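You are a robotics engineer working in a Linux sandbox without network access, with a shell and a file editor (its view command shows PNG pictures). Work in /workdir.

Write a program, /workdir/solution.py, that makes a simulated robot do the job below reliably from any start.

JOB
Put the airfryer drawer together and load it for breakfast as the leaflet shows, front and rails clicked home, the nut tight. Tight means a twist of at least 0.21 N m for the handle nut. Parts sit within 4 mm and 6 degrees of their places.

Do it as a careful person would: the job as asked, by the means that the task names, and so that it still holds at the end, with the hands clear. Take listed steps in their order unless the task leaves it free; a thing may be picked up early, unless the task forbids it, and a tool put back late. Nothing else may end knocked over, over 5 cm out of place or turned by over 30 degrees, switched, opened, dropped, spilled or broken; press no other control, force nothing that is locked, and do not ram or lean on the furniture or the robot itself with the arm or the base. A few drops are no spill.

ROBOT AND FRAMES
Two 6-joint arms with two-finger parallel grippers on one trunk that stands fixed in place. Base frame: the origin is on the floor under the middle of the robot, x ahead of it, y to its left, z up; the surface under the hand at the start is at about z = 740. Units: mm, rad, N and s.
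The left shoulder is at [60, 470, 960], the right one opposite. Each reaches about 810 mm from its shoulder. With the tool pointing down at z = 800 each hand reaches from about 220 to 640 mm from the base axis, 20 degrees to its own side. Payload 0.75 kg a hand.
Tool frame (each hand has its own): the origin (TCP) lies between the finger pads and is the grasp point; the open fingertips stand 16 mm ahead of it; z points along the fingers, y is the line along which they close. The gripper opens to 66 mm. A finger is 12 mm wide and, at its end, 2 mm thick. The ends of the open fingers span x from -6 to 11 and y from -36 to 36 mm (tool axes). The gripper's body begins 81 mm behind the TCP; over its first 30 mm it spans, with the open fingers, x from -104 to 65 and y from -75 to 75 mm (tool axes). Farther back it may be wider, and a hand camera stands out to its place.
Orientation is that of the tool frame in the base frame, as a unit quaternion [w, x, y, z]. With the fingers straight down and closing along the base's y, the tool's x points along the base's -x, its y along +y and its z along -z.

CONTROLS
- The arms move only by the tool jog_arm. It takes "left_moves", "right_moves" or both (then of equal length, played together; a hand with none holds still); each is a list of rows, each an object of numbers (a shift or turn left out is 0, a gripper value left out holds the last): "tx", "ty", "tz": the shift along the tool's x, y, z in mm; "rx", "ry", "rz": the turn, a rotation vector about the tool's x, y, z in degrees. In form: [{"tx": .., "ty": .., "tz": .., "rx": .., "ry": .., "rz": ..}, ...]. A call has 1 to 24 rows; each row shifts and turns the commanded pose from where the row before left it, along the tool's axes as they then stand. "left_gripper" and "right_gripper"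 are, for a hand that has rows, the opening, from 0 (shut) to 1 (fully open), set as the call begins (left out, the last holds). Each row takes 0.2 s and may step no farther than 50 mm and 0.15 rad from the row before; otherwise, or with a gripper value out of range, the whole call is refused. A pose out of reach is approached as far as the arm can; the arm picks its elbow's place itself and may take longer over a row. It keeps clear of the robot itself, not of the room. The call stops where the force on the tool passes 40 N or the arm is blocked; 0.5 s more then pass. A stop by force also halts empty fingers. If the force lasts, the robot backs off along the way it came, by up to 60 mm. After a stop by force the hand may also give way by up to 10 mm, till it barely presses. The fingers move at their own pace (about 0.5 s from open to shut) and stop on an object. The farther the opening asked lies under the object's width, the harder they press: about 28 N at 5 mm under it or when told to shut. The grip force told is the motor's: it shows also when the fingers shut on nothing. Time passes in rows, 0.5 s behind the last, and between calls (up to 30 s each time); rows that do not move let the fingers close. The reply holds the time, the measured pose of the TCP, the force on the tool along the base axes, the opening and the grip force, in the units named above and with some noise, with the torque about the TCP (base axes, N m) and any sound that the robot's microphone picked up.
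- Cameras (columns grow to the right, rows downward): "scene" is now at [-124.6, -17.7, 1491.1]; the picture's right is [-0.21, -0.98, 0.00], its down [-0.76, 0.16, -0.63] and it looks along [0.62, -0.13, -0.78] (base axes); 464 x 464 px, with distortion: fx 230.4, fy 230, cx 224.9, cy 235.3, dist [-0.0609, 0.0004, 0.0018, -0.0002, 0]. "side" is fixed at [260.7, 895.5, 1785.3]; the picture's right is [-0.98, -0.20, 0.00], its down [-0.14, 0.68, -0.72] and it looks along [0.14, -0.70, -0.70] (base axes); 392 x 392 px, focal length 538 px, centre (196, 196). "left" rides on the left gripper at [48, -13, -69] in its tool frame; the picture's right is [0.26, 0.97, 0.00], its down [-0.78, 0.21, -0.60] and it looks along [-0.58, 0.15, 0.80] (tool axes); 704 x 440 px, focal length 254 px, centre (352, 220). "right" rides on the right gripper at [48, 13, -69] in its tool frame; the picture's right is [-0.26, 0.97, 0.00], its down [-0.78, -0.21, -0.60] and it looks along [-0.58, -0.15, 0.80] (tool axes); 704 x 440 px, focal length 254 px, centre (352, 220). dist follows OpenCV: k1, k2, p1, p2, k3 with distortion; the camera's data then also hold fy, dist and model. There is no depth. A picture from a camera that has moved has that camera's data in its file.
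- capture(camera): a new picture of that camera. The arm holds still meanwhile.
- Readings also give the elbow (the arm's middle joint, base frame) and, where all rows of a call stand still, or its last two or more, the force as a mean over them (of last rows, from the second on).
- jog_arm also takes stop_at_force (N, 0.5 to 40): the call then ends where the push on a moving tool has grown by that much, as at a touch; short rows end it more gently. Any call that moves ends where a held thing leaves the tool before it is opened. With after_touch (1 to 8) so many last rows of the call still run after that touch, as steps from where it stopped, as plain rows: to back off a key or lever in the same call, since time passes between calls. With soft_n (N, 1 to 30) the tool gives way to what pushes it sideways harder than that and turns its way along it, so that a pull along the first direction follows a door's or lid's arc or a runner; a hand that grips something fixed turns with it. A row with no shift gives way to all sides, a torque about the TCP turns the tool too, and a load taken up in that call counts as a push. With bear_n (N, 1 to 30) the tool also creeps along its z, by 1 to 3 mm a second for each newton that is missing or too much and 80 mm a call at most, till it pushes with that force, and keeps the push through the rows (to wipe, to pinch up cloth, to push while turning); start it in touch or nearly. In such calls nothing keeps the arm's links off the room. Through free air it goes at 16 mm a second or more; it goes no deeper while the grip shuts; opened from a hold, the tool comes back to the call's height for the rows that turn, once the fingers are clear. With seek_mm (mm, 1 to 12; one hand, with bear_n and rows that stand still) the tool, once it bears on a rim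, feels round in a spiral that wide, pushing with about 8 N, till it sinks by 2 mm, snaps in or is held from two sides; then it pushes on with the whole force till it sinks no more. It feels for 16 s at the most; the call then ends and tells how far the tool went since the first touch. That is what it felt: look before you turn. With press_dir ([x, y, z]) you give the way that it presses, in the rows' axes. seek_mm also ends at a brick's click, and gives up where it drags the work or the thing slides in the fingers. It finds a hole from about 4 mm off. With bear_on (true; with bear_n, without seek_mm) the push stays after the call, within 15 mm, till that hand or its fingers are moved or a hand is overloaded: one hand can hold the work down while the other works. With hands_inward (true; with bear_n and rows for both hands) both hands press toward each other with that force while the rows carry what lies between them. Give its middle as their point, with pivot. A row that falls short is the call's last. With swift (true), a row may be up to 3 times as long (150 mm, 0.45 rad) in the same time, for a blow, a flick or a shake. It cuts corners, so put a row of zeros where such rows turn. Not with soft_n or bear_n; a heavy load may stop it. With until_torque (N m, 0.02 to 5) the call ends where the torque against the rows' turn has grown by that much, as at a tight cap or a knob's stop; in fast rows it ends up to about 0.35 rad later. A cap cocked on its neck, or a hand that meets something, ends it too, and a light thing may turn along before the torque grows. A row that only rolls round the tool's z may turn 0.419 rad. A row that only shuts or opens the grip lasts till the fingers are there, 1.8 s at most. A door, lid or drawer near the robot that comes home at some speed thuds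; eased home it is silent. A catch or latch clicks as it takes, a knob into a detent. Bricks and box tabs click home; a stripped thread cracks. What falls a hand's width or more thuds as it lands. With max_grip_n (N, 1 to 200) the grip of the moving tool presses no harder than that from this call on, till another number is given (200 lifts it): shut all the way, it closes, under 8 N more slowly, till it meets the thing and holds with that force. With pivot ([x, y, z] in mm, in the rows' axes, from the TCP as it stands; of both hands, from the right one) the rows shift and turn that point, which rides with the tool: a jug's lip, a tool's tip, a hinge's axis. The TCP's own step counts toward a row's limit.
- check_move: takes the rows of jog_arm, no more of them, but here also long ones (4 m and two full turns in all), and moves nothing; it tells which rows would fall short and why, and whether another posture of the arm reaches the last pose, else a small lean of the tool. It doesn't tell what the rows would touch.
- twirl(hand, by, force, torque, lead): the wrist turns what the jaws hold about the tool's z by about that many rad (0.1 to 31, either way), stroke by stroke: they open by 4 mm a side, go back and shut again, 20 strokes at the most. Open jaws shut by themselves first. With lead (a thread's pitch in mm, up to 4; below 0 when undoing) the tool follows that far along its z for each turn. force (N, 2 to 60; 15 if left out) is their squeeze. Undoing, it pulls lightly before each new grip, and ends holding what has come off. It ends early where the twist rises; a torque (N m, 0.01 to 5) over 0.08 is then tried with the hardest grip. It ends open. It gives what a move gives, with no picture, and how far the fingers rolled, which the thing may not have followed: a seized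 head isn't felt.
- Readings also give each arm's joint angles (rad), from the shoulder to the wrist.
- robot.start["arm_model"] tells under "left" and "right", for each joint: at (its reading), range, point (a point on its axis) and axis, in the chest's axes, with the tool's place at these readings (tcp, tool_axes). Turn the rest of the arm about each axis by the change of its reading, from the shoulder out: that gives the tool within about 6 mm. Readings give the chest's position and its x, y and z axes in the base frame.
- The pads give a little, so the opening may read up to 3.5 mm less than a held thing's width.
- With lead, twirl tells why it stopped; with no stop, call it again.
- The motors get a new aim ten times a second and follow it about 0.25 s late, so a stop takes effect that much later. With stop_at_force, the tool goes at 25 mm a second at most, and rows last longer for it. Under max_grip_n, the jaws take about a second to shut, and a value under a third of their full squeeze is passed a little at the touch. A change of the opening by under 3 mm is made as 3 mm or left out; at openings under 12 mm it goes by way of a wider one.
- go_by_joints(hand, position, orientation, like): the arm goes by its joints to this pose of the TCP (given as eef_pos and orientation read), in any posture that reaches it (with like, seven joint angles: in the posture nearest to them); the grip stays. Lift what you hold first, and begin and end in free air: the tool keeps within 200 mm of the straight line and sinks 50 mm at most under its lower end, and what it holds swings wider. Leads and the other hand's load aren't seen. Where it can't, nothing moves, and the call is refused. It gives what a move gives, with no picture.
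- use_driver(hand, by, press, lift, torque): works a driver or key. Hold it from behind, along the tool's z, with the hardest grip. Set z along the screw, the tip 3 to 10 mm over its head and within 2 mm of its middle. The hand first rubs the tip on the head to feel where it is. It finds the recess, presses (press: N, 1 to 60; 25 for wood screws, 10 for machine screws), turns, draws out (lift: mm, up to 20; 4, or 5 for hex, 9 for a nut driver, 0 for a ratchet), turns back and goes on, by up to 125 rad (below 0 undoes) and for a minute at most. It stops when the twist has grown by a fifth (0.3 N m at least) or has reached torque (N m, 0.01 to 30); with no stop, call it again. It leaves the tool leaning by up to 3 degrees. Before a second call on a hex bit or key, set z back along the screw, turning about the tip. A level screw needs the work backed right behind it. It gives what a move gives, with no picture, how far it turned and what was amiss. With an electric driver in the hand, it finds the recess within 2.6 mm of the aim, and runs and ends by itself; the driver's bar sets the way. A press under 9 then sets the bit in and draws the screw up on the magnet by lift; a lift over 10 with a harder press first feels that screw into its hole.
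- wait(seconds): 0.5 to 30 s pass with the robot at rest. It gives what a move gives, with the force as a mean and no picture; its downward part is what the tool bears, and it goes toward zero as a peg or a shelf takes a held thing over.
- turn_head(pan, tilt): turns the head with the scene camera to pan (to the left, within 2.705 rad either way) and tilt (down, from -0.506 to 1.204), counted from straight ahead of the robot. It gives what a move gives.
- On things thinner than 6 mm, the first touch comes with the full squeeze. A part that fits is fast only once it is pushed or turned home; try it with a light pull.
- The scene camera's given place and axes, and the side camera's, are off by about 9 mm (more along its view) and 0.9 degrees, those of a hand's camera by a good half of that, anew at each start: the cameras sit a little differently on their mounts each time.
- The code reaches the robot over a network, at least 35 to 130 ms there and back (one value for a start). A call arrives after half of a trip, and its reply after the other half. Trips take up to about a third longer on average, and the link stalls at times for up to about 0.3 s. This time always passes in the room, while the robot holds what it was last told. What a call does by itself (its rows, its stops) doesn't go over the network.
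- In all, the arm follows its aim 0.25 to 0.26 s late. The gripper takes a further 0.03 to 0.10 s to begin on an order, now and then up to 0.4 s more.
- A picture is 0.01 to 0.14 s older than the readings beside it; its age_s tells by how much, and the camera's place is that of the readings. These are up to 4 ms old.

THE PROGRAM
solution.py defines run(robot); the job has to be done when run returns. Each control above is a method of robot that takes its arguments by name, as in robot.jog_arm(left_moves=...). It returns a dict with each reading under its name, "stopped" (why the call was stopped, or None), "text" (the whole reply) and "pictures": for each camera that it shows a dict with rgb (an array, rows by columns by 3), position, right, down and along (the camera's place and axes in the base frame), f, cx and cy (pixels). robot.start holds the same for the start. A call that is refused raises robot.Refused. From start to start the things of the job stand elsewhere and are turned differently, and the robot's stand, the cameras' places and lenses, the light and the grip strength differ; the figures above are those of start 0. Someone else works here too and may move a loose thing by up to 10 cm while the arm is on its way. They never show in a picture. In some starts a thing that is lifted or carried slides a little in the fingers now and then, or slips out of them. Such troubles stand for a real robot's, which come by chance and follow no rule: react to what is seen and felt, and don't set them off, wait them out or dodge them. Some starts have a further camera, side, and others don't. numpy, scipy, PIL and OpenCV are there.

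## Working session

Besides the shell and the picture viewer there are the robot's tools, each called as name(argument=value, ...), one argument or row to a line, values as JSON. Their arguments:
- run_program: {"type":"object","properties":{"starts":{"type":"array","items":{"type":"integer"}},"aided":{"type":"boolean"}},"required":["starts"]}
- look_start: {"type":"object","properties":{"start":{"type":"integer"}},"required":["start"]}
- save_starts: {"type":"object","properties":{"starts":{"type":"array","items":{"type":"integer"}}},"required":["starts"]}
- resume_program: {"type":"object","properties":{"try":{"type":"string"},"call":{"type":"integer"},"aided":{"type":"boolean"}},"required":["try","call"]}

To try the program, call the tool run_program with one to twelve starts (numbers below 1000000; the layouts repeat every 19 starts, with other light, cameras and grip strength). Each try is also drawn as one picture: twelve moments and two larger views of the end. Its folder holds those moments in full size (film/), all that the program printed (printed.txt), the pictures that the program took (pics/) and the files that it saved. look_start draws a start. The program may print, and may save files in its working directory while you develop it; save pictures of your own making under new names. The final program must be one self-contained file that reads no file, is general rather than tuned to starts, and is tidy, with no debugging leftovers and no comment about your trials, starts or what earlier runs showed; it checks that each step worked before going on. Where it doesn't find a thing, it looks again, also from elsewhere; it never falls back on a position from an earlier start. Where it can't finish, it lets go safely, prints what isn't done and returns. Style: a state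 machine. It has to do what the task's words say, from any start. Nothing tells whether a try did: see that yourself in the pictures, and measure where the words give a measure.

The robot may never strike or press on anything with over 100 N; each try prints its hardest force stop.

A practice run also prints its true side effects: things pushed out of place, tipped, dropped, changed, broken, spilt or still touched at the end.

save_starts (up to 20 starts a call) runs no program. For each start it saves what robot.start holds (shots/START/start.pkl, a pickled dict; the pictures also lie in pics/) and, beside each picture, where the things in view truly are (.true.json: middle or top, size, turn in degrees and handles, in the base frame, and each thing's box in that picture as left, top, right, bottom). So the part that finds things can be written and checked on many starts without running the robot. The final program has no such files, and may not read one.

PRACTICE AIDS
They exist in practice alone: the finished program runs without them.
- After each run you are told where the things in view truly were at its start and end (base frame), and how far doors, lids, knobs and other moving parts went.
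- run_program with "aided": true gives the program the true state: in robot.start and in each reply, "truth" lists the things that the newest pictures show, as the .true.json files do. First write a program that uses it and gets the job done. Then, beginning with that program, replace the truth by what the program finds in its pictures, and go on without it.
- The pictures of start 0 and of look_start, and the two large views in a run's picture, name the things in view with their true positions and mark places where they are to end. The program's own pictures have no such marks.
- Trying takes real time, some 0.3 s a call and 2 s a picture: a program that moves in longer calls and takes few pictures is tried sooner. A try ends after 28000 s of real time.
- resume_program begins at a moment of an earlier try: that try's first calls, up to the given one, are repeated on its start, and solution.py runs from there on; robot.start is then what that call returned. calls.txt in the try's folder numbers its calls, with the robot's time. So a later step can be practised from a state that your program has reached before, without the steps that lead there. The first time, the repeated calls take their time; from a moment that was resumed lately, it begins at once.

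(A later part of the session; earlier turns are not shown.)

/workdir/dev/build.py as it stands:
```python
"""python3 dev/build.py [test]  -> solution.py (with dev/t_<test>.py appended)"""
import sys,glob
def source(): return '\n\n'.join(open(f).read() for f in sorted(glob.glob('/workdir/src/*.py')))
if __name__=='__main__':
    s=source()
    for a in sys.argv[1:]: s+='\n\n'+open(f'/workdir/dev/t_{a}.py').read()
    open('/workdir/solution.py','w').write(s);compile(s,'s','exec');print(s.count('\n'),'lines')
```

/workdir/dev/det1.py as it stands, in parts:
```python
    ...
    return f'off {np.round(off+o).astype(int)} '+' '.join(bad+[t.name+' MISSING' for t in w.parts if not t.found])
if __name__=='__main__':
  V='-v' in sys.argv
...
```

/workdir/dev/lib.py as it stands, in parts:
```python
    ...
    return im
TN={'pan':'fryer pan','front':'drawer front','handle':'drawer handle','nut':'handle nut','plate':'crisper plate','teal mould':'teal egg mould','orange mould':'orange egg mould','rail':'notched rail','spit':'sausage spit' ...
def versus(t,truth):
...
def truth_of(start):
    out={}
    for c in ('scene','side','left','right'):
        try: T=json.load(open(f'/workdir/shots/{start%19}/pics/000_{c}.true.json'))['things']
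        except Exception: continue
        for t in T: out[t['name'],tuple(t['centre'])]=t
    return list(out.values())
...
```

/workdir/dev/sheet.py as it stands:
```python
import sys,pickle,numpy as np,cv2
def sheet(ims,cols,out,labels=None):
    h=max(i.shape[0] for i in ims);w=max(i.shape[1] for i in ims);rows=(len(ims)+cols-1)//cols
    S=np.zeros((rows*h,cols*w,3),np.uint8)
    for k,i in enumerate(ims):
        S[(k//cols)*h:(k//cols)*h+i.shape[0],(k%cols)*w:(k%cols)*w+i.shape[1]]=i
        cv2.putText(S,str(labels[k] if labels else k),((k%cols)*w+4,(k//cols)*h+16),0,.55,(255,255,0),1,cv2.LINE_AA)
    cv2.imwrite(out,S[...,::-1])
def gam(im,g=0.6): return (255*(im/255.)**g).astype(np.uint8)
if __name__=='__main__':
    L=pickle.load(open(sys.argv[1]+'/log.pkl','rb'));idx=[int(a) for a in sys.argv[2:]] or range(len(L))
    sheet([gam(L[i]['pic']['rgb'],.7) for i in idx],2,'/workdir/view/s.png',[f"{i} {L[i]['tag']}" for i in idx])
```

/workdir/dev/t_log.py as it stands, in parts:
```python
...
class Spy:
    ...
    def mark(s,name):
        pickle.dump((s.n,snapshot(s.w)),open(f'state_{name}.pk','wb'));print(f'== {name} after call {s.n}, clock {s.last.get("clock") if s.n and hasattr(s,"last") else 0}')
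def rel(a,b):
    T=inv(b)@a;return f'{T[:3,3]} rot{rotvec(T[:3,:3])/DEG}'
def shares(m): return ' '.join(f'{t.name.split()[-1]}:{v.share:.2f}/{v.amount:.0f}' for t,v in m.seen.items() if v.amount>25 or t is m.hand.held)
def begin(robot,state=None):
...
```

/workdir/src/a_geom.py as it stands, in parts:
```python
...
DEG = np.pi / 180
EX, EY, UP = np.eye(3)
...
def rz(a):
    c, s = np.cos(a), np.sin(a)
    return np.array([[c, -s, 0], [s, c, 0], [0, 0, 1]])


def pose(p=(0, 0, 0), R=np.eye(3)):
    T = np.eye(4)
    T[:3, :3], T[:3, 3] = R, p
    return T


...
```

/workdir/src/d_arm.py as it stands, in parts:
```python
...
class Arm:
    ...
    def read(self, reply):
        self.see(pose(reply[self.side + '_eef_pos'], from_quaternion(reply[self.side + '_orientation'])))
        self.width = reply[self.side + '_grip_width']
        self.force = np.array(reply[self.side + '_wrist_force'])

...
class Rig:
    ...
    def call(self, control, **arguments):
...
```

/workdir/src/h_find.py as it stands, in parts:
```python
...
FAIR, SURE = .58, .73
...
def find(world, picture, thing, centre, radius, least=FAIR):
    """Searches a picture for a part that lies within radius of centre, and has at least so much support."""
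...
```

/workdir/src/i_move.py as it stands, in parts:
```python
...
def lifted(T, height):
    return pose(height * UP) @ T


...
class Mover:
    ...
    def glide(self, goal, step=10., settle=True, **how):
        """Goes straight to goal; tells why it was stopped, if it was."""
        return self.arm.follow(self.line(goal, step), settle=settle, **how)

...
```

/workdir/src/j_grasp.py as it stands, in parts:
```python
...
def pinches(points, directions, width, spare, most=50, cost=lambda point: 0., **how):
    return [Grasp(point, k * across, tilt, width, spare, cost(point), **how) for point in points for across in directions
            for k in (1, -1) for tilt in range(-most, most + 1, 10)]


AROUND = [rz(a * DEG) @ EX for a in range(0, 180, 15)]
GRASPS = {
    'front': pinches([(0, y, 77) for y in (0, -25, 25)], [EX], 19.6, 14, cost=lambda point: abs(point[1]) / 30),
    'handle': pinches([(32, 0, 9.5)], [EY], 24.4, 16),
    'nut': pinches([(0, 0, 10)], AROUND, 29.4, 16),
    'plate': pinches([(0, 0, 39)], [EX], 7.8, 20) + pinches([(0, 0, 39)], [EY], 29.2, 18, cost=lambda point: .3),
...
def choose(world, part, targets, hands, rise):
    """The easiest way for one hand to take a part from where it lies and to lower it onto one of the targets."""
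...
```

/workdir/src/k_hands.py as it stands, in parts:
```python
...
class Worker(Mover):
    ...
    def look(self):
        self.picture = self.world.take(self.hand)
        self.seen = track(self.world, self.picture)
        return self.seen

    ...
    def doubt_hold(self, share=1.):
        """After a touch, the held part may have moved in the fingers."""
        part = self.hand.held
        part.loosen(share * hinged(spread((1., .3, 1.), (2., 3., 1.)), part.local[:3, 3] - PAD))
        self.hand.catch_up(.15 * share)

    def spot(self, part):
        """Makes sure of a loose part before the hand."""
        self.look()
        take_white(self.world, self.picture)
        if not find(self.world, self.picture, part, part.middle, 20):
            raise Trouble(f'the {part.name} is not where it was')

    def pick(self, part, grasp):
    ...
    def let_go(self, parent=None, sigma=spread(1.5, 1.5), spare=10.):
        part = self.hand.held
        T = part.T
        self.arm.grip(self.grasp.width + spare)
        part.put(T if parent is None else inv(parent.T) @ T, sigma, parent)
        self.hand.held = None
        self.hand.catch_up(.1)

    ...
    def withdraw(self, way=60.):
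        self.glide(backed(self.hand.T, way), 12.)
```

```bash
cd /workdir; cat runs/022_start0/printed.txt
```

```text
15 0.08 [0.12, 0.06, 0.04] 12.9 27.6 13.9 None
    [494.0, -116.0, 789.0]-91/0 [490.0, -272.0, 812.0]-94/1 [492.0, -237.0, 829.0]59/0 [ 1.7 -0.1  0.8] rot[ -0.2   0.2 -13.8] 64.2 [25.3  0.9 47.5] rot[-0.3  1.8 -2.9]
15 0.08 [0.11, -0.28, 0.11] 12.5 27.6 13.4 None
    [494.0, -116.0, 789.0]-91/0 [490.0, -272.0, 812.0]-94/0 [492.0, -237.0, 829.0]31/0 [-0.2 -2.   0. ] rot[  0.2  -0.2 -13.9] 64.3 [25.3  1.  47.2] rot[-0.5  1.2 -3.1]
15 0.08 [0.22, 0.02, 0.12] 13.1 27.6 14.2 None
    [494.0, -116.0, 789.0]-91/0 [490.0, -272.0, 812.0]-94/0 [491.0, -237.0, 829.0]3/0 [ 1.5 -1.   0.1] rot[  0.    0.2 -13.3] 64.4 [25.4  1.  47.1] rot[-0.4  0.8 -3.1]
15 0.08 [-0.16, 0.23, 0.22] 13.2 28.0 13.1 None
    [494.0, -116.0, 789.0]-91/0 [489.0, -272.0, 812.0]-95/0 [491.0, -237.0, 829.0]-25/0 [ 1.  -0.   1.1] rot[ -0.2  -0.1 -13.4] 64.5 [25.4  1.1 46.9] rot[-0.3  0.4 -3.1]
15 0.08 [0.13, -0.16, 0.24] 14.1 28.3 13.7 None
    [494.0, -116.0, 789.0]-91/0 [489.0, -272.0, 812.0]-95/0 [491.0, -237.0, 829.0]-49/0 [ 0.8 -0.2  0.2] rot[ -0.   -0.1 -13.2] 64.5 [25.4  1.1 46.8] rot[-0.2  0.4 -3. ]
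   [384] jog_arm: stopped in row 9 (right hand): the torque grew by the amount asked; the commanded pose is now the measured one 
15 0.08 [0.02, -0.24, -0.21] 13.4 28.3 -9.1 stopped in row 9 (right hand): the torque grew by the amount asked; the commanded pose is now the measured one
    [493.0, -116.0, 789.0]-91/0 [488.0, -272.0, 812.0]-95/0 [490.0, -238.0, 829.0]-45/0 [ 0.7 -1.6 -0. ] rot[  0.1   0.  -14.3] 64.5 [25.4  1.2 46.7] rot[-0.3  0.3 -3.1]
[{'name': 'handle nut', 'centre': [490.0, -238.0, 829.0], 'size': [29.0, 29.0, 15.0], 'yaw': -45.0, 'tilt': 0, 'foot_top_z': [821.0, 836.0]}]
== snug after call 390, clock 707.7
200 0.2 [0.11, -0.06, 0.33] 27.8 27.3 9.9 None
    [493.0, -116.0, 789.0]-92/0 [488.0, -272.0, 812.0]-95/0 [490.0, -238.0, 829.0]-57/0 [ 0.5 -1.1 -0.2] rot[  0.   -0.1 -16.8] 64.7 [25.5  1.2 46.7] rot[-0.4  0.2 -3.2]
   [398] jog_arm: stopped in row 9 (right hand): the torque grew by the amount asked; the commanded pose is now the measured one 
200 0.25 [-0.04, -0.23, -0.23] 27.4 27.6 -9.9 stopped in row 9 (right hand): the torque grew by the amount asked; the commanded pose is now the measured one
    [492.0, -117.0, 789.0]-92/0 [486.0, -273.0, 812.0]-95/0 [488.0, -238.0, 829.0]-63/0 [-1.  -1.   1.3] rot[ -0.    0.1 -14.6] 64.8 [25.5  1.2 46.5] rot[-0.5 -0.  -3.1]
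   [405] jog_arm: stopped in row 10 (right hand): the torque grew by the amount asked; the commanded pose is now the measured one 
200 0.3 [-0.03, -0.2, -0.28] 27.9 27.3 -8.1 stopped in row 10 (right hand): the torque grew by the amount asked; the commanded pose is now the measured one
    [492.0, -116.0, 789.0]-93/0 [483.0, -272.0, 812.0]-96/0 [486.0, -238.0, 829.0]-66/0 [ 1.2 -1.2  1.1] rot[ -0.2   0.3 -14.9] 64.8 [25.6  1.2 46.4] rot[-0.5 -0.  -3.2]
200 0.3 [0.01, -0.11, 0.4] 28.5 27.3 12.1 None
    [491.0, -116.0, 789.0]-93/0 [482.0, -272.0, 812.0]-96/0 [485.0, -237.0, 829.0]-70/0 [ 3.3 -1.3  1.2] rot[ -0.2   0.  -14.8] 65.1 [25.6  1.2 46.4] rot[-0.5 -0.1 -3.2]
   [417] jog_arm: stopped in row 12 (right hand): the torque grew by the amount asked; the commanded pose is now the measured one 
200 0.35 [0.02, -0.15, -0.19] 28.2 27.6 -1.1 stopped in row 12 (right hand): the torque grew by the amount asked; the commanded pose is now the measured one
    [491.0, -116.0, 789.0]-93/0 [480.0, -271.0, 812.0]-97/0 [483.0, -237.0, 829.0]-72/0 [ 1.9 -1.2  0. ] rot[ -0.2   0.1 -14.6] 65.2 [25.6  1.2 46.3] rot[-0.4 -0.1 -3.1]
200 0.4 [0.08, -0.07, 0.48] 27.9 28.0 7.5 None
    [491.0, -115.0, 789.0]-94/0 [480.0, -271.0, 812.0]-97/0 [483.0, -237.0, 829.0]-73/0 [ 1.6 -1.5  0.3] rot[  0.1   0.  -18.9] 65.3 [25.6  1.1 46.3] rot[-0.5 -0.3 -3.2]
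200 0.5 [0.07, -0.22, 0.3] 28.0 27.6 9.6 None
    [491.0, -115.0, 789.0]-93/0 [480.0, -271.0, 812.0]-97/0 [484.0, -237.0, 829.0]-73/0 [ 1.2 -0.7  0.2] rot[  0.1   0.  -17. ] 65.6 [25.7  1.1 46.3] rot[-0.5 -0.5 -3.2]
200 0.6 [0.05, -0.16, 0.24] 28.0 27.6 11.8 None
    [490.0, -116.0, 789.0]-94/0 [479.0, -271.0, 812.0]-97/0 [483.0, -237.0, 829.0]-75/0 [ 2.1 -2.5  0.7] rot[  0.1  -0.2 -15.2] 65.5 [25.7  1.2 46.2] rot[-0.5 -0.6 -3.1]
200 0.8 [-0.01, -0.16, 0.27] 27.5 27.6 12.9 None
    [490.0, -116.0, 789.0]-94/0 [479.0, -271.0, 812.0]-97/0 [482.0, -237.0, 829.0]-75/0 [ 1.7 -1.   0.3] rot[ -0.1  -0.1 -14. ] 65.5 [25.7  1.2 46.2] rot[-0.4 -0.5 -3.2]
```

```bash
cd /workdir
cd dev; cat > tmp.py <<'EOF'
from lib import *
import matplotlib
EOF
python3 -c "import matplotlib" 2>&1; cat plot.py; cat > lay.py <<'EOF'
from lib import *
def layout(s):
    T=truth_of(s);out=[]
    for t in T:
        if not any(o['name']==t['name'] and np.linalg.norm(np.subtract(o['centre'],t['centre']))<3 for o in out): out.append(t)
    return out
if __name__=='__main__':
  ims=[]
  for s in range(19):
    im=np.full((330,620,3),255,np.uint8);f=.5
    P=lambda x,y:(int(310-y*f),int(400-x*f))
    for sy in(470,-470):
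        for r,c in((585,(200,200,200)),(700,(225,225,225))): cv2.circle(im,P(60,sy),int(r*f),c,1)
    for t in layout(s):
        c=t['centre'];a,b=t['size'][:2];R=rz(t['yaw']*DEG)[:2,:2]
        if t['name']=='notched rail' and t['tilt']>45: b=26
        if t['name']=='drawer front' and t['tilt']>45: a=84
        pts=np.array([(-a,-b),(a,-b),(a,b),(-a,b)])/2@R.T+c[:2]
        col={'teal':(0,150,150),'orange':(255,130,0),'handle':(255,0,0),'sausage':(255,130,150),'notched':(0,0,255),'crisper':(0,160,0)}.get(t['name'].split()[0],(0,0,0))
        if 'mould' in t['name']: cv2.circle(im,P(*c[:2]),12,col,1+(t['tilt']>8))
        else: cv2.polylines(im,[np.array([P(*p) for p in pts])],True,col,1+(t['tilt']>45))
        if t['name'] in('fryer pan','drawer front','drawer handle'): cv2.arrowedLine(im,P(*c[:2]),P(*(c[:2]+R[:,0]*a/2)),col,1)
    cv2.putText(im,str(s),(5,20),0,.7,(0,0,0),2);ims.append(im)
  ims.append(ims[0]*0+255)
  for k in (0,1):
    A=ims[10*k:10*k+10];cv2.imwrite(f'/workdir/view/lay{k}.png',np.vstack([np.hstack(A[2*i:2*i+2]) for i in range(5)])[...,::-1])
EOF
python3 lay.py
```

```text
Traceback (most recent call last):
  File "<string>", line 1, in <module>
    import matplotlib
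ModuleNotFoundError: No module named 'matplotlib'
import numpy as np,cv2
def scatter(x,y,c=None,size=(440,220),title='',yl=None):
    im=np.full((size[1],size[0],3),255,np.uint8);x=np.array(x,float);y=np.array(y,float)
    x0,x1=x.min()-1e-9,x.max()+1e-9;y0,y1=yl or (y.min()-1e-9,y.max()+1e-9)
    X=lambda v:int(30+(v-x0)/(x1-x0)*(size[0]-40));Y=lambda v:int(size[1]-18-(v-y0)/(y1-y0)*(size[1]-36))
    if y0<0<y1: cv2.line(im,(30,Y(0)),(size[0],Y(0)),(200,200,200))
    if x0<0<x1: cv2.line(im,(X(0),0),(X(0),size[1]),(200,200,200))
    cols=[(0,0,0),(220,0,0),(0,150,0),(0,0,255),(200,120,0),(160,0,160),(0,160,160),(120,120,120)]
    for i in range(len(x)): cv2.circle(im,(X(x[i]),Y(y[i])),2,cols[int(c[i])%8 if c is not None else 0],-1)
    cv2.putText(im,f'{title} x[{x0:.3g},{x1:.3g}] y[{y0:.3g},{y1:.3g}]',(30,12),0,.42,(0,0,0),1,cv2.LINE_AA);return im
```

View /workdir/view/lay0.png

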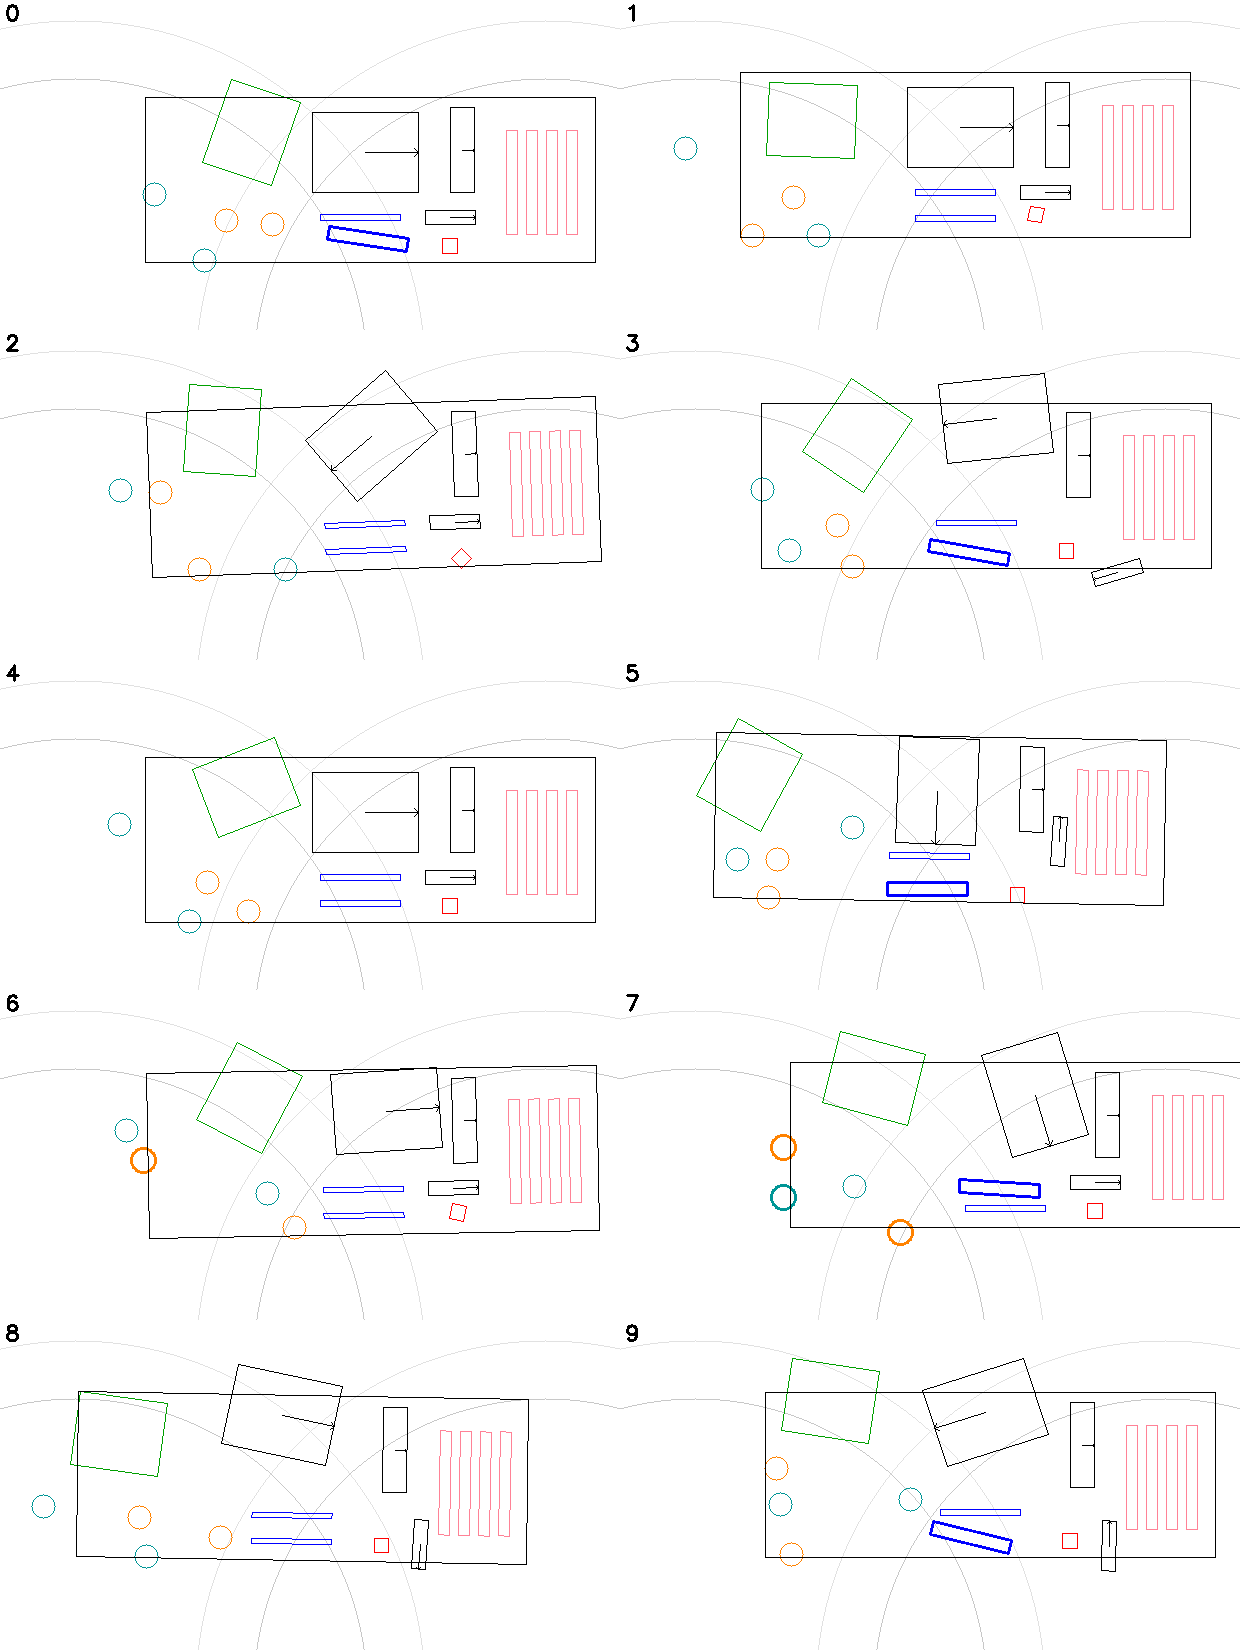

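View /workdir/view/lay1.png

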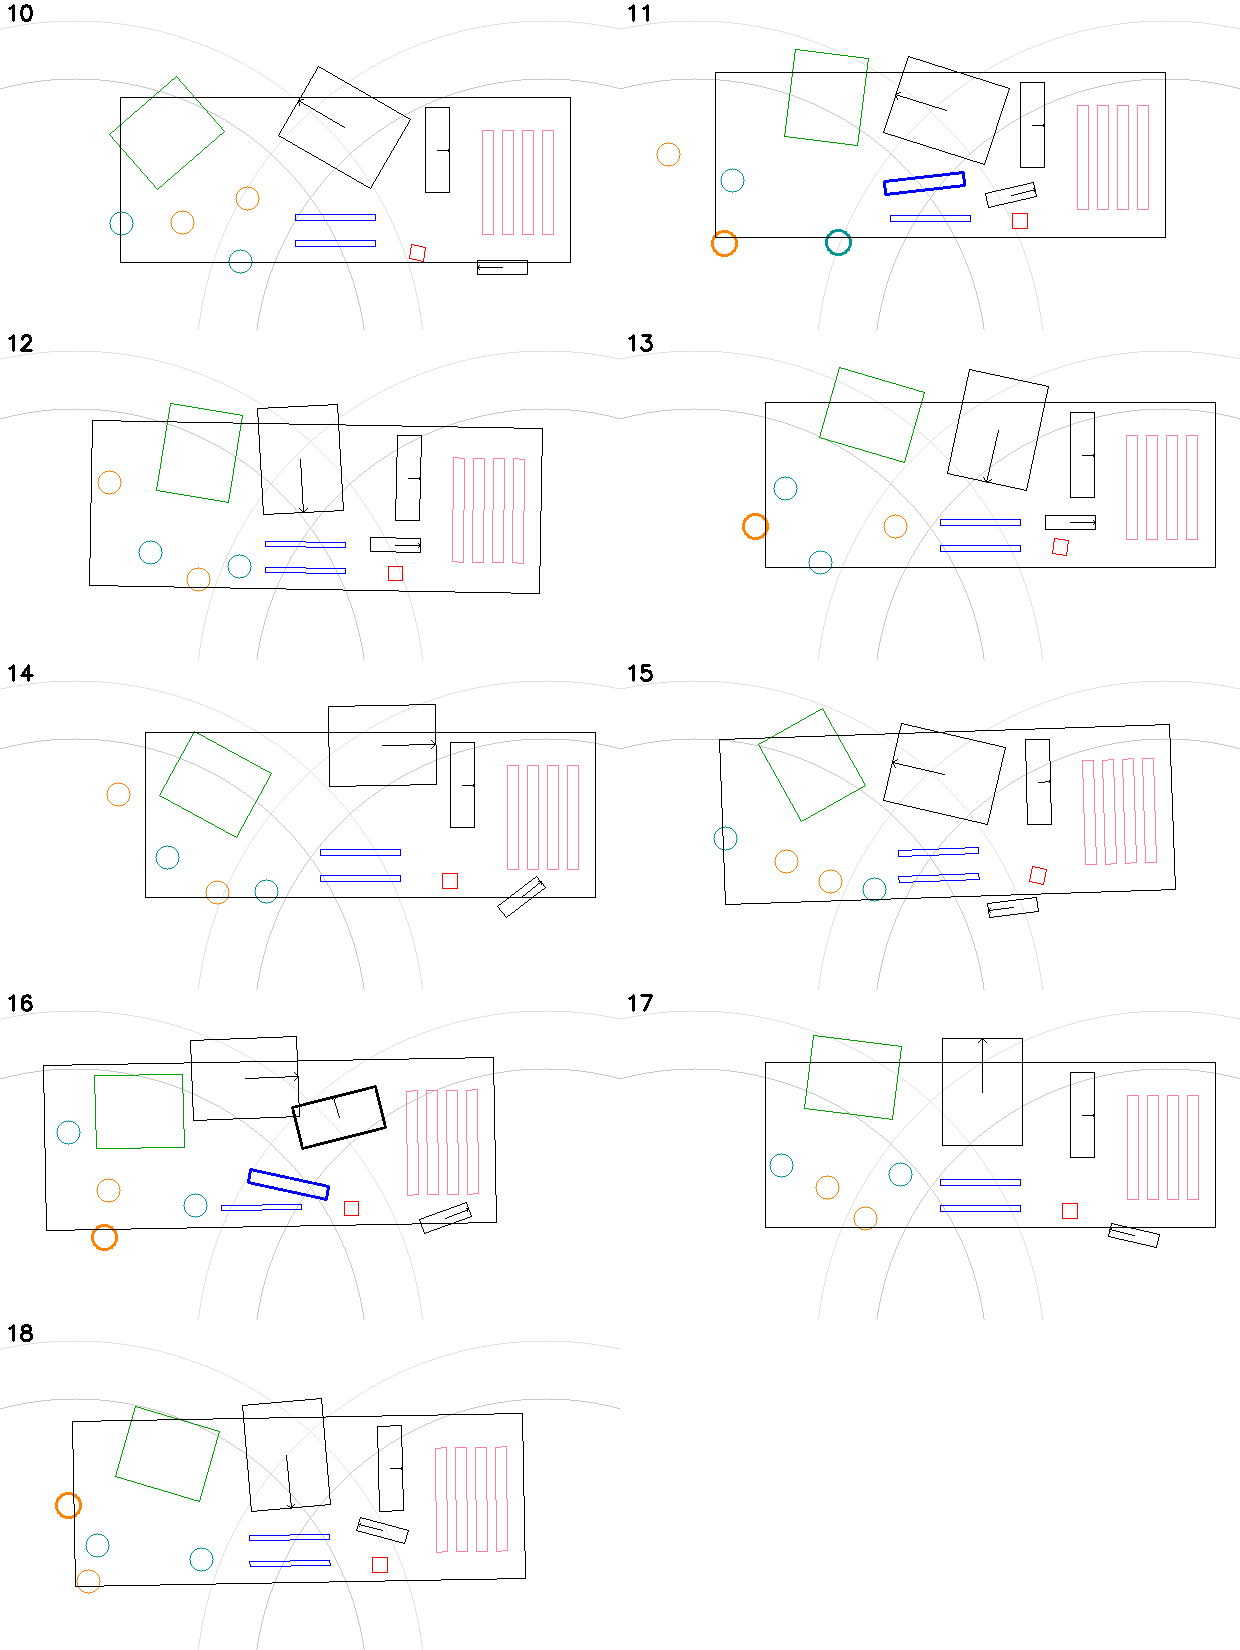

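```bash
cd /workdir; python3 - <<'EOF'
s=open('src/j_grasp.py').read()
s=s.replace("""GRASPS = {
""","""GRASPS = {
    'pan': (pinches([(x, k * 78.5, 64) for x in (0, -45, 45) for k in (1, -1)], [EY], 3., 22, cost=lambda point: abs(point[0]) / 45)
            + pinches([(k * 93.5, y, 64) for y in (0, -40, 40) for k in (1, -1)], [EX], 3., 22, cost=lambda point: abs(point[1]) / 40)),
""")
open('src/j_grasp.py','w').write(s)
EOF
cat > dev/t_pan.py <<'EOF'
def run(robot):
    w,M,spy=begin(robot)
    def tell(): return ' '.join(f"{t['centre']}{t['yaw']:.0f}/{t['tilt']}" for t in spy.last['truth'] if t['name'] in('fryer pan',))
    tg=pose((505,-30,748),rz(-125*DEG))
    cost,h,g,tg=choose(w,w.pan,[tg],w.hands.values(),30);m=M[h.arm.side];print(cost,h.arm.side,g.tilt,g.point)
    print(w.rig.call('wait',seconds=1)[h.arm.side+'_wrist_force'])
    m.pick(w.pan,g);print('width',m.arm.width,shares(m),rel(w.pan.T@g.T,h.T),tell(),m.arm.force);spy.mark('held')
    m.glide(lifted(h.T,25),6.);m.look();print(shares(m),rel(w.pan.T@g.T,h.T),tell(),m.arm.force)
    m.glide(lifted(tg,45)@g.T,6.);m.doubt_hold();m.look();print(shares(m),rel(w.pan.T@g.T,h.T),tell(),m.arm.force)
    m.glide(tg@g.T,4.);m.doubt_hold();m.look();print(shares(m),rel(w.pan.T@g.T,h.T),tell(),m.arm.force)
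    m.let_go(spare=20);m.withdraw();m.look();print(shares(m),rel(w.pan.T,tg),tell())
EOF
python3 dev/build.py log pan
```

```text
1687 lines
```

run_program(
  starts=[14],
  aided=true,
)

```text
start 14: the program crashed; ended at 109 s after 38 calls; force stops 0; side effects: none; picture: runs/023_start14/film.png
truly, at the start (base frame, mm): fryer pan middle [629.0, -145.0, 789.0], turned -89.0 degrees; drawer handle middle [326.0, -423.0, 757.0], turned -52.0 degrees; crisper plate middle [551.0, 189.0, 773.0], turned 61.0 degrees; teal egg mould middle [338.0, 88.0, 768.0], turned 131.0 degrees; orange egg mould middle [335.0, 186.0, 768.0], turned -38.0 degrees; orange egg mould middle [532.0, 384.0, 760.0], turned 96.0 degrees; teal egg mould middle [405.0, 285.0, 768.0], turned -90.0 degrees; sausage spit middle [486.0, -405.0, 763.0], turned -90.0 degrees; sausage spit middle [486.0, -445.0, 763.0], turned -90.0 degrees; sausage spit middle [486.0, -485.0, 763.0], turned -90.0 degrees; sausage spit middle [486.0, -525.0, 763.0], turned -90.0 degrees; drawer front middle [550.0, -304.0, 790.0], turned -90.0 degrees; handle nut middle [358.0, -280.0, 755.0], turned -90.0 degrees; notched rail middle [415.0, -100.0, 761.0], turned -90.0 degrees; notched rail middle [363.0, -100.0, 761.0], turned -90.0 degrees; white kitchen board middle [490.0, -120.0, 755.0], turned -90.0 degrees
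truly, at the end (base frame, mm): fryer pan middle [629.0, -145.0, 789.0], turned -89.0 degrees; drawer handle middle [326.0, -423.0, 757.0], turned -52.0 degrees; crisper plate middle [551.0, 189.0, 773.0], turned 61.0 degrees; teal egg mould middle [338.0, 88.0, 768.0], turned 131.0 degrees; orange egg mould middle [335.0, 186.0, 768.0], turned -38.0 degrees; orange egg mould middle [532.0, 384.0, 760.0], turned 96.0 degrees; teal egg mould middle [405.0, 285.0, 768.0], turned -90.0 degrees; sausage spit middle [486.0, -405.0, 763.0], turned -90.0 degrees; sausage spit middle [486.0, -445.0, 763.0], turned -90.0 degrees; sausage spit middle [486.0, -485.0, 763.0], turned -90.0 degrees; sausage spit middle [486.0, -525.0, 763.0], turned -90.0 degrees; drawer front middle [550.0, -304.0, 790.0], turned -90.0 degrees; handle nut middle [358.0, -280.0, 755.0], turned -90.0 degrees; notched rail middle [415.0, -100.0, 761.0], turned -90.0 degrees; notched rail middle [363.0, -100.0, 761.0], turned -90.0 degrees; white kitchen board middle [490.0, -120.0, 755.0], turned -90.0 degrees
missing []
== survey after call 33, clock 99.4
0.42215743201920813 right -20 [  0.  -78.5  64. ]
[1.1, 1.0, -1.7]
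Traceback (most recent call last):
  File "solution.py", line 1683, in run
    m.pick(w.pan,g);print('width',m.arm.width,shares(m),rel(w.pan.T@g.T,h.T),tell(),m.arm.force);spy.mark('held')
    ~~~~~~^^^^^^^^^
  File "solution.py", line 1541, in pick
    self.spot(part)
    ~~~~~~~~~^^^^^^
  File "solution.py", line 1535, in spot
    raise Trouble(f'the {part.name} is not where it was')
<run_path>.Trouble: the pan is not where it was
```

```bash
cd /workdir; python3 - <<'EOF'
s=open('src/k_hands.py').read()
s=s.replace("""        if not find(self.world, self.picture, part, part.middle, 20):
""","""        if not find(self.world, self.picture, part, part.middle, 20) and not (part in self.seen and self.seen[part].share > FAIR):
""")
open('src/k_hands.py','w').write(s)
EOF
sed -i "s|w,M,spy=begin(robot)|w,M,spy=begin(robot,'/workdir/runs/023_start14/state_survey.pk')|" dev/t_pan.py; python3 dev/build.py log pan
```

```text
1687 lines
```

resume_program(
  try="023_start14",
  call=33,
  aided=true,
)

```text
start 14: the program ran to its end; ended at 148 s after 27 calls; force stops 1, the hardest at 40 N; side effects: none; picture: runs/024_start14/film.png
truly, at the start (base frame, mm): fryer pan middle [629.0, -145.0, 789.0], turned -89.0 degrees; drawer handle middle [326.0, -423.0, 757.0], turned -52.0 degrees; crisper plate middle [551.0, 189.0, 773.0], turned 61.0 degrees; teal egg mould middle [338.0, 88.0, 768.0], turned 131.0 degrees; orange egg mould middle [335.0, 186.0, 768.0], turned -38.0 degrees; orange egg mould middle [532.0, 384.0, 760.0], turned 96.0 degrees; teal egg mould middle [405.0, 285.0, 768.0], turned -90.0 degrees; sausage spit middle [486.0, -405.0, 763.0], turned -90.0 degrees; sausage spit middle [486.0, -445.0, 763.0], turned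 -90.0 degrees; sausage spit middle [486.0, -485.0, 763.0], turned -90.0 degrees; sausage spit middle [486.0, -525.0, 763.0], turned -90.0 degrees; drawer front middle [550.0, -304.0, 790.0], turned -90.0 degrees; handle nut middle [358.0, -280.0, 755.0], turned -90.0 degrees; notched rail middle [415.0, -100.0, 761.0], turned -90.0 degrees; notched rail middle [363.0, -100.0, 761.0], turned -90.0 degrees; white kitchen board middle [490.0, -120.0, 755.0], turned -90.0 degrees
truly, at the end (base frame, mm): fryer pan middle [495.0, -53.0, 789.0], turned -125.0 degrees; drawer handle middle [326.0, -423.0, 757.0], turned -52.0 degrees; crisper plate middle [551.0, 189.0, 773.0], turned 61.0 degrees; teal egg mould middle [338.0, 88.0, 768.0], turned 131.0 degrees; orange egg mould middle [335.0, 186.0, 768.0], turned -38.0 degrees; orange egg mould middle [532.0, 384.0, 760.0], turned 96.0 degrees; teal egg mould middle [405.0, 285.0, 768.0], turned -90.0 degrees; sausage spit middle [486.0, -405.0, 763.0], turned -90.0 degrees; sausage spit middle [486.0, -445.0, 763.0], turned -90.0 degrees; sausage spit middle [486.0, -485.0, 763.0], turned -90.0 degrees; sausage spit middle [486.0, -525.0, 763.0], turned -90.0 degrees; drawer front middle [550.0, -304.0, 790.0], turned -90.0 degrees; handle nut middle [358.0, -280.0, 755.0], turned -90.0 degrees; notched rail middle [376.0, -89.0, 761.0], turned -89.0 degrees; notched rail middle [363.0, -100.0, 761.0], turned -90.0 degrees; white kitchen board middle [490.0, -120.0, 755.0], turned -90.0 degrees
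0.42215743201920813 right -20 [  0.  -78.5  64. ]
[1.1, 1.6, -0.8]
width 3.1 pan:0.56/32 rail:0.77/49 rail:0.76/71 [-1.3 -0.1 -2.6] rot[-1.   2.4  0.7] [622.0, -148.0, 794.0]-89/8 [-8.1 -4.8 -9.4]
== held after call 50, clock None
pan:0.36/33 rail:0.76/46 rail:0.75/66 [-1.3 -0.1 -2.6] rot[-1.   2.4  0.7] [619.0, -146.0, 806.0]-87/13 [-8.4 -4.7 -8.2]
   [53] jog_arm: stopped in row 4 (right hand): the force on the tool passed its limit at 40 N (the readings are from after the stop); the commanded pose is now the measured one 
pan:0.59/33 rail:0.77/47 rail:0.74/67 [-2.3 -0.7 -2.9] rot[-0.7  7.2  1.9] [610.0, -140.0, 796.0]-91/8 [-6.5 -3.  -2.2]
pan:0.50/31 mould:0.44/38 mould:0.33/26 [-2.2 -0.7 -2.8] rot[1.7 9.8 1.6] [494.0, -55.0, 794.0]-125/3 [ 5.4  3.4 -4.5]
pan:0.57/51 plate:0.76/40 mould:0.52/33 [10.2  8.3 12.5] rot[ 1.2 -8.  -2.5] [495.0, -53.0, 789.0]-125/0
```

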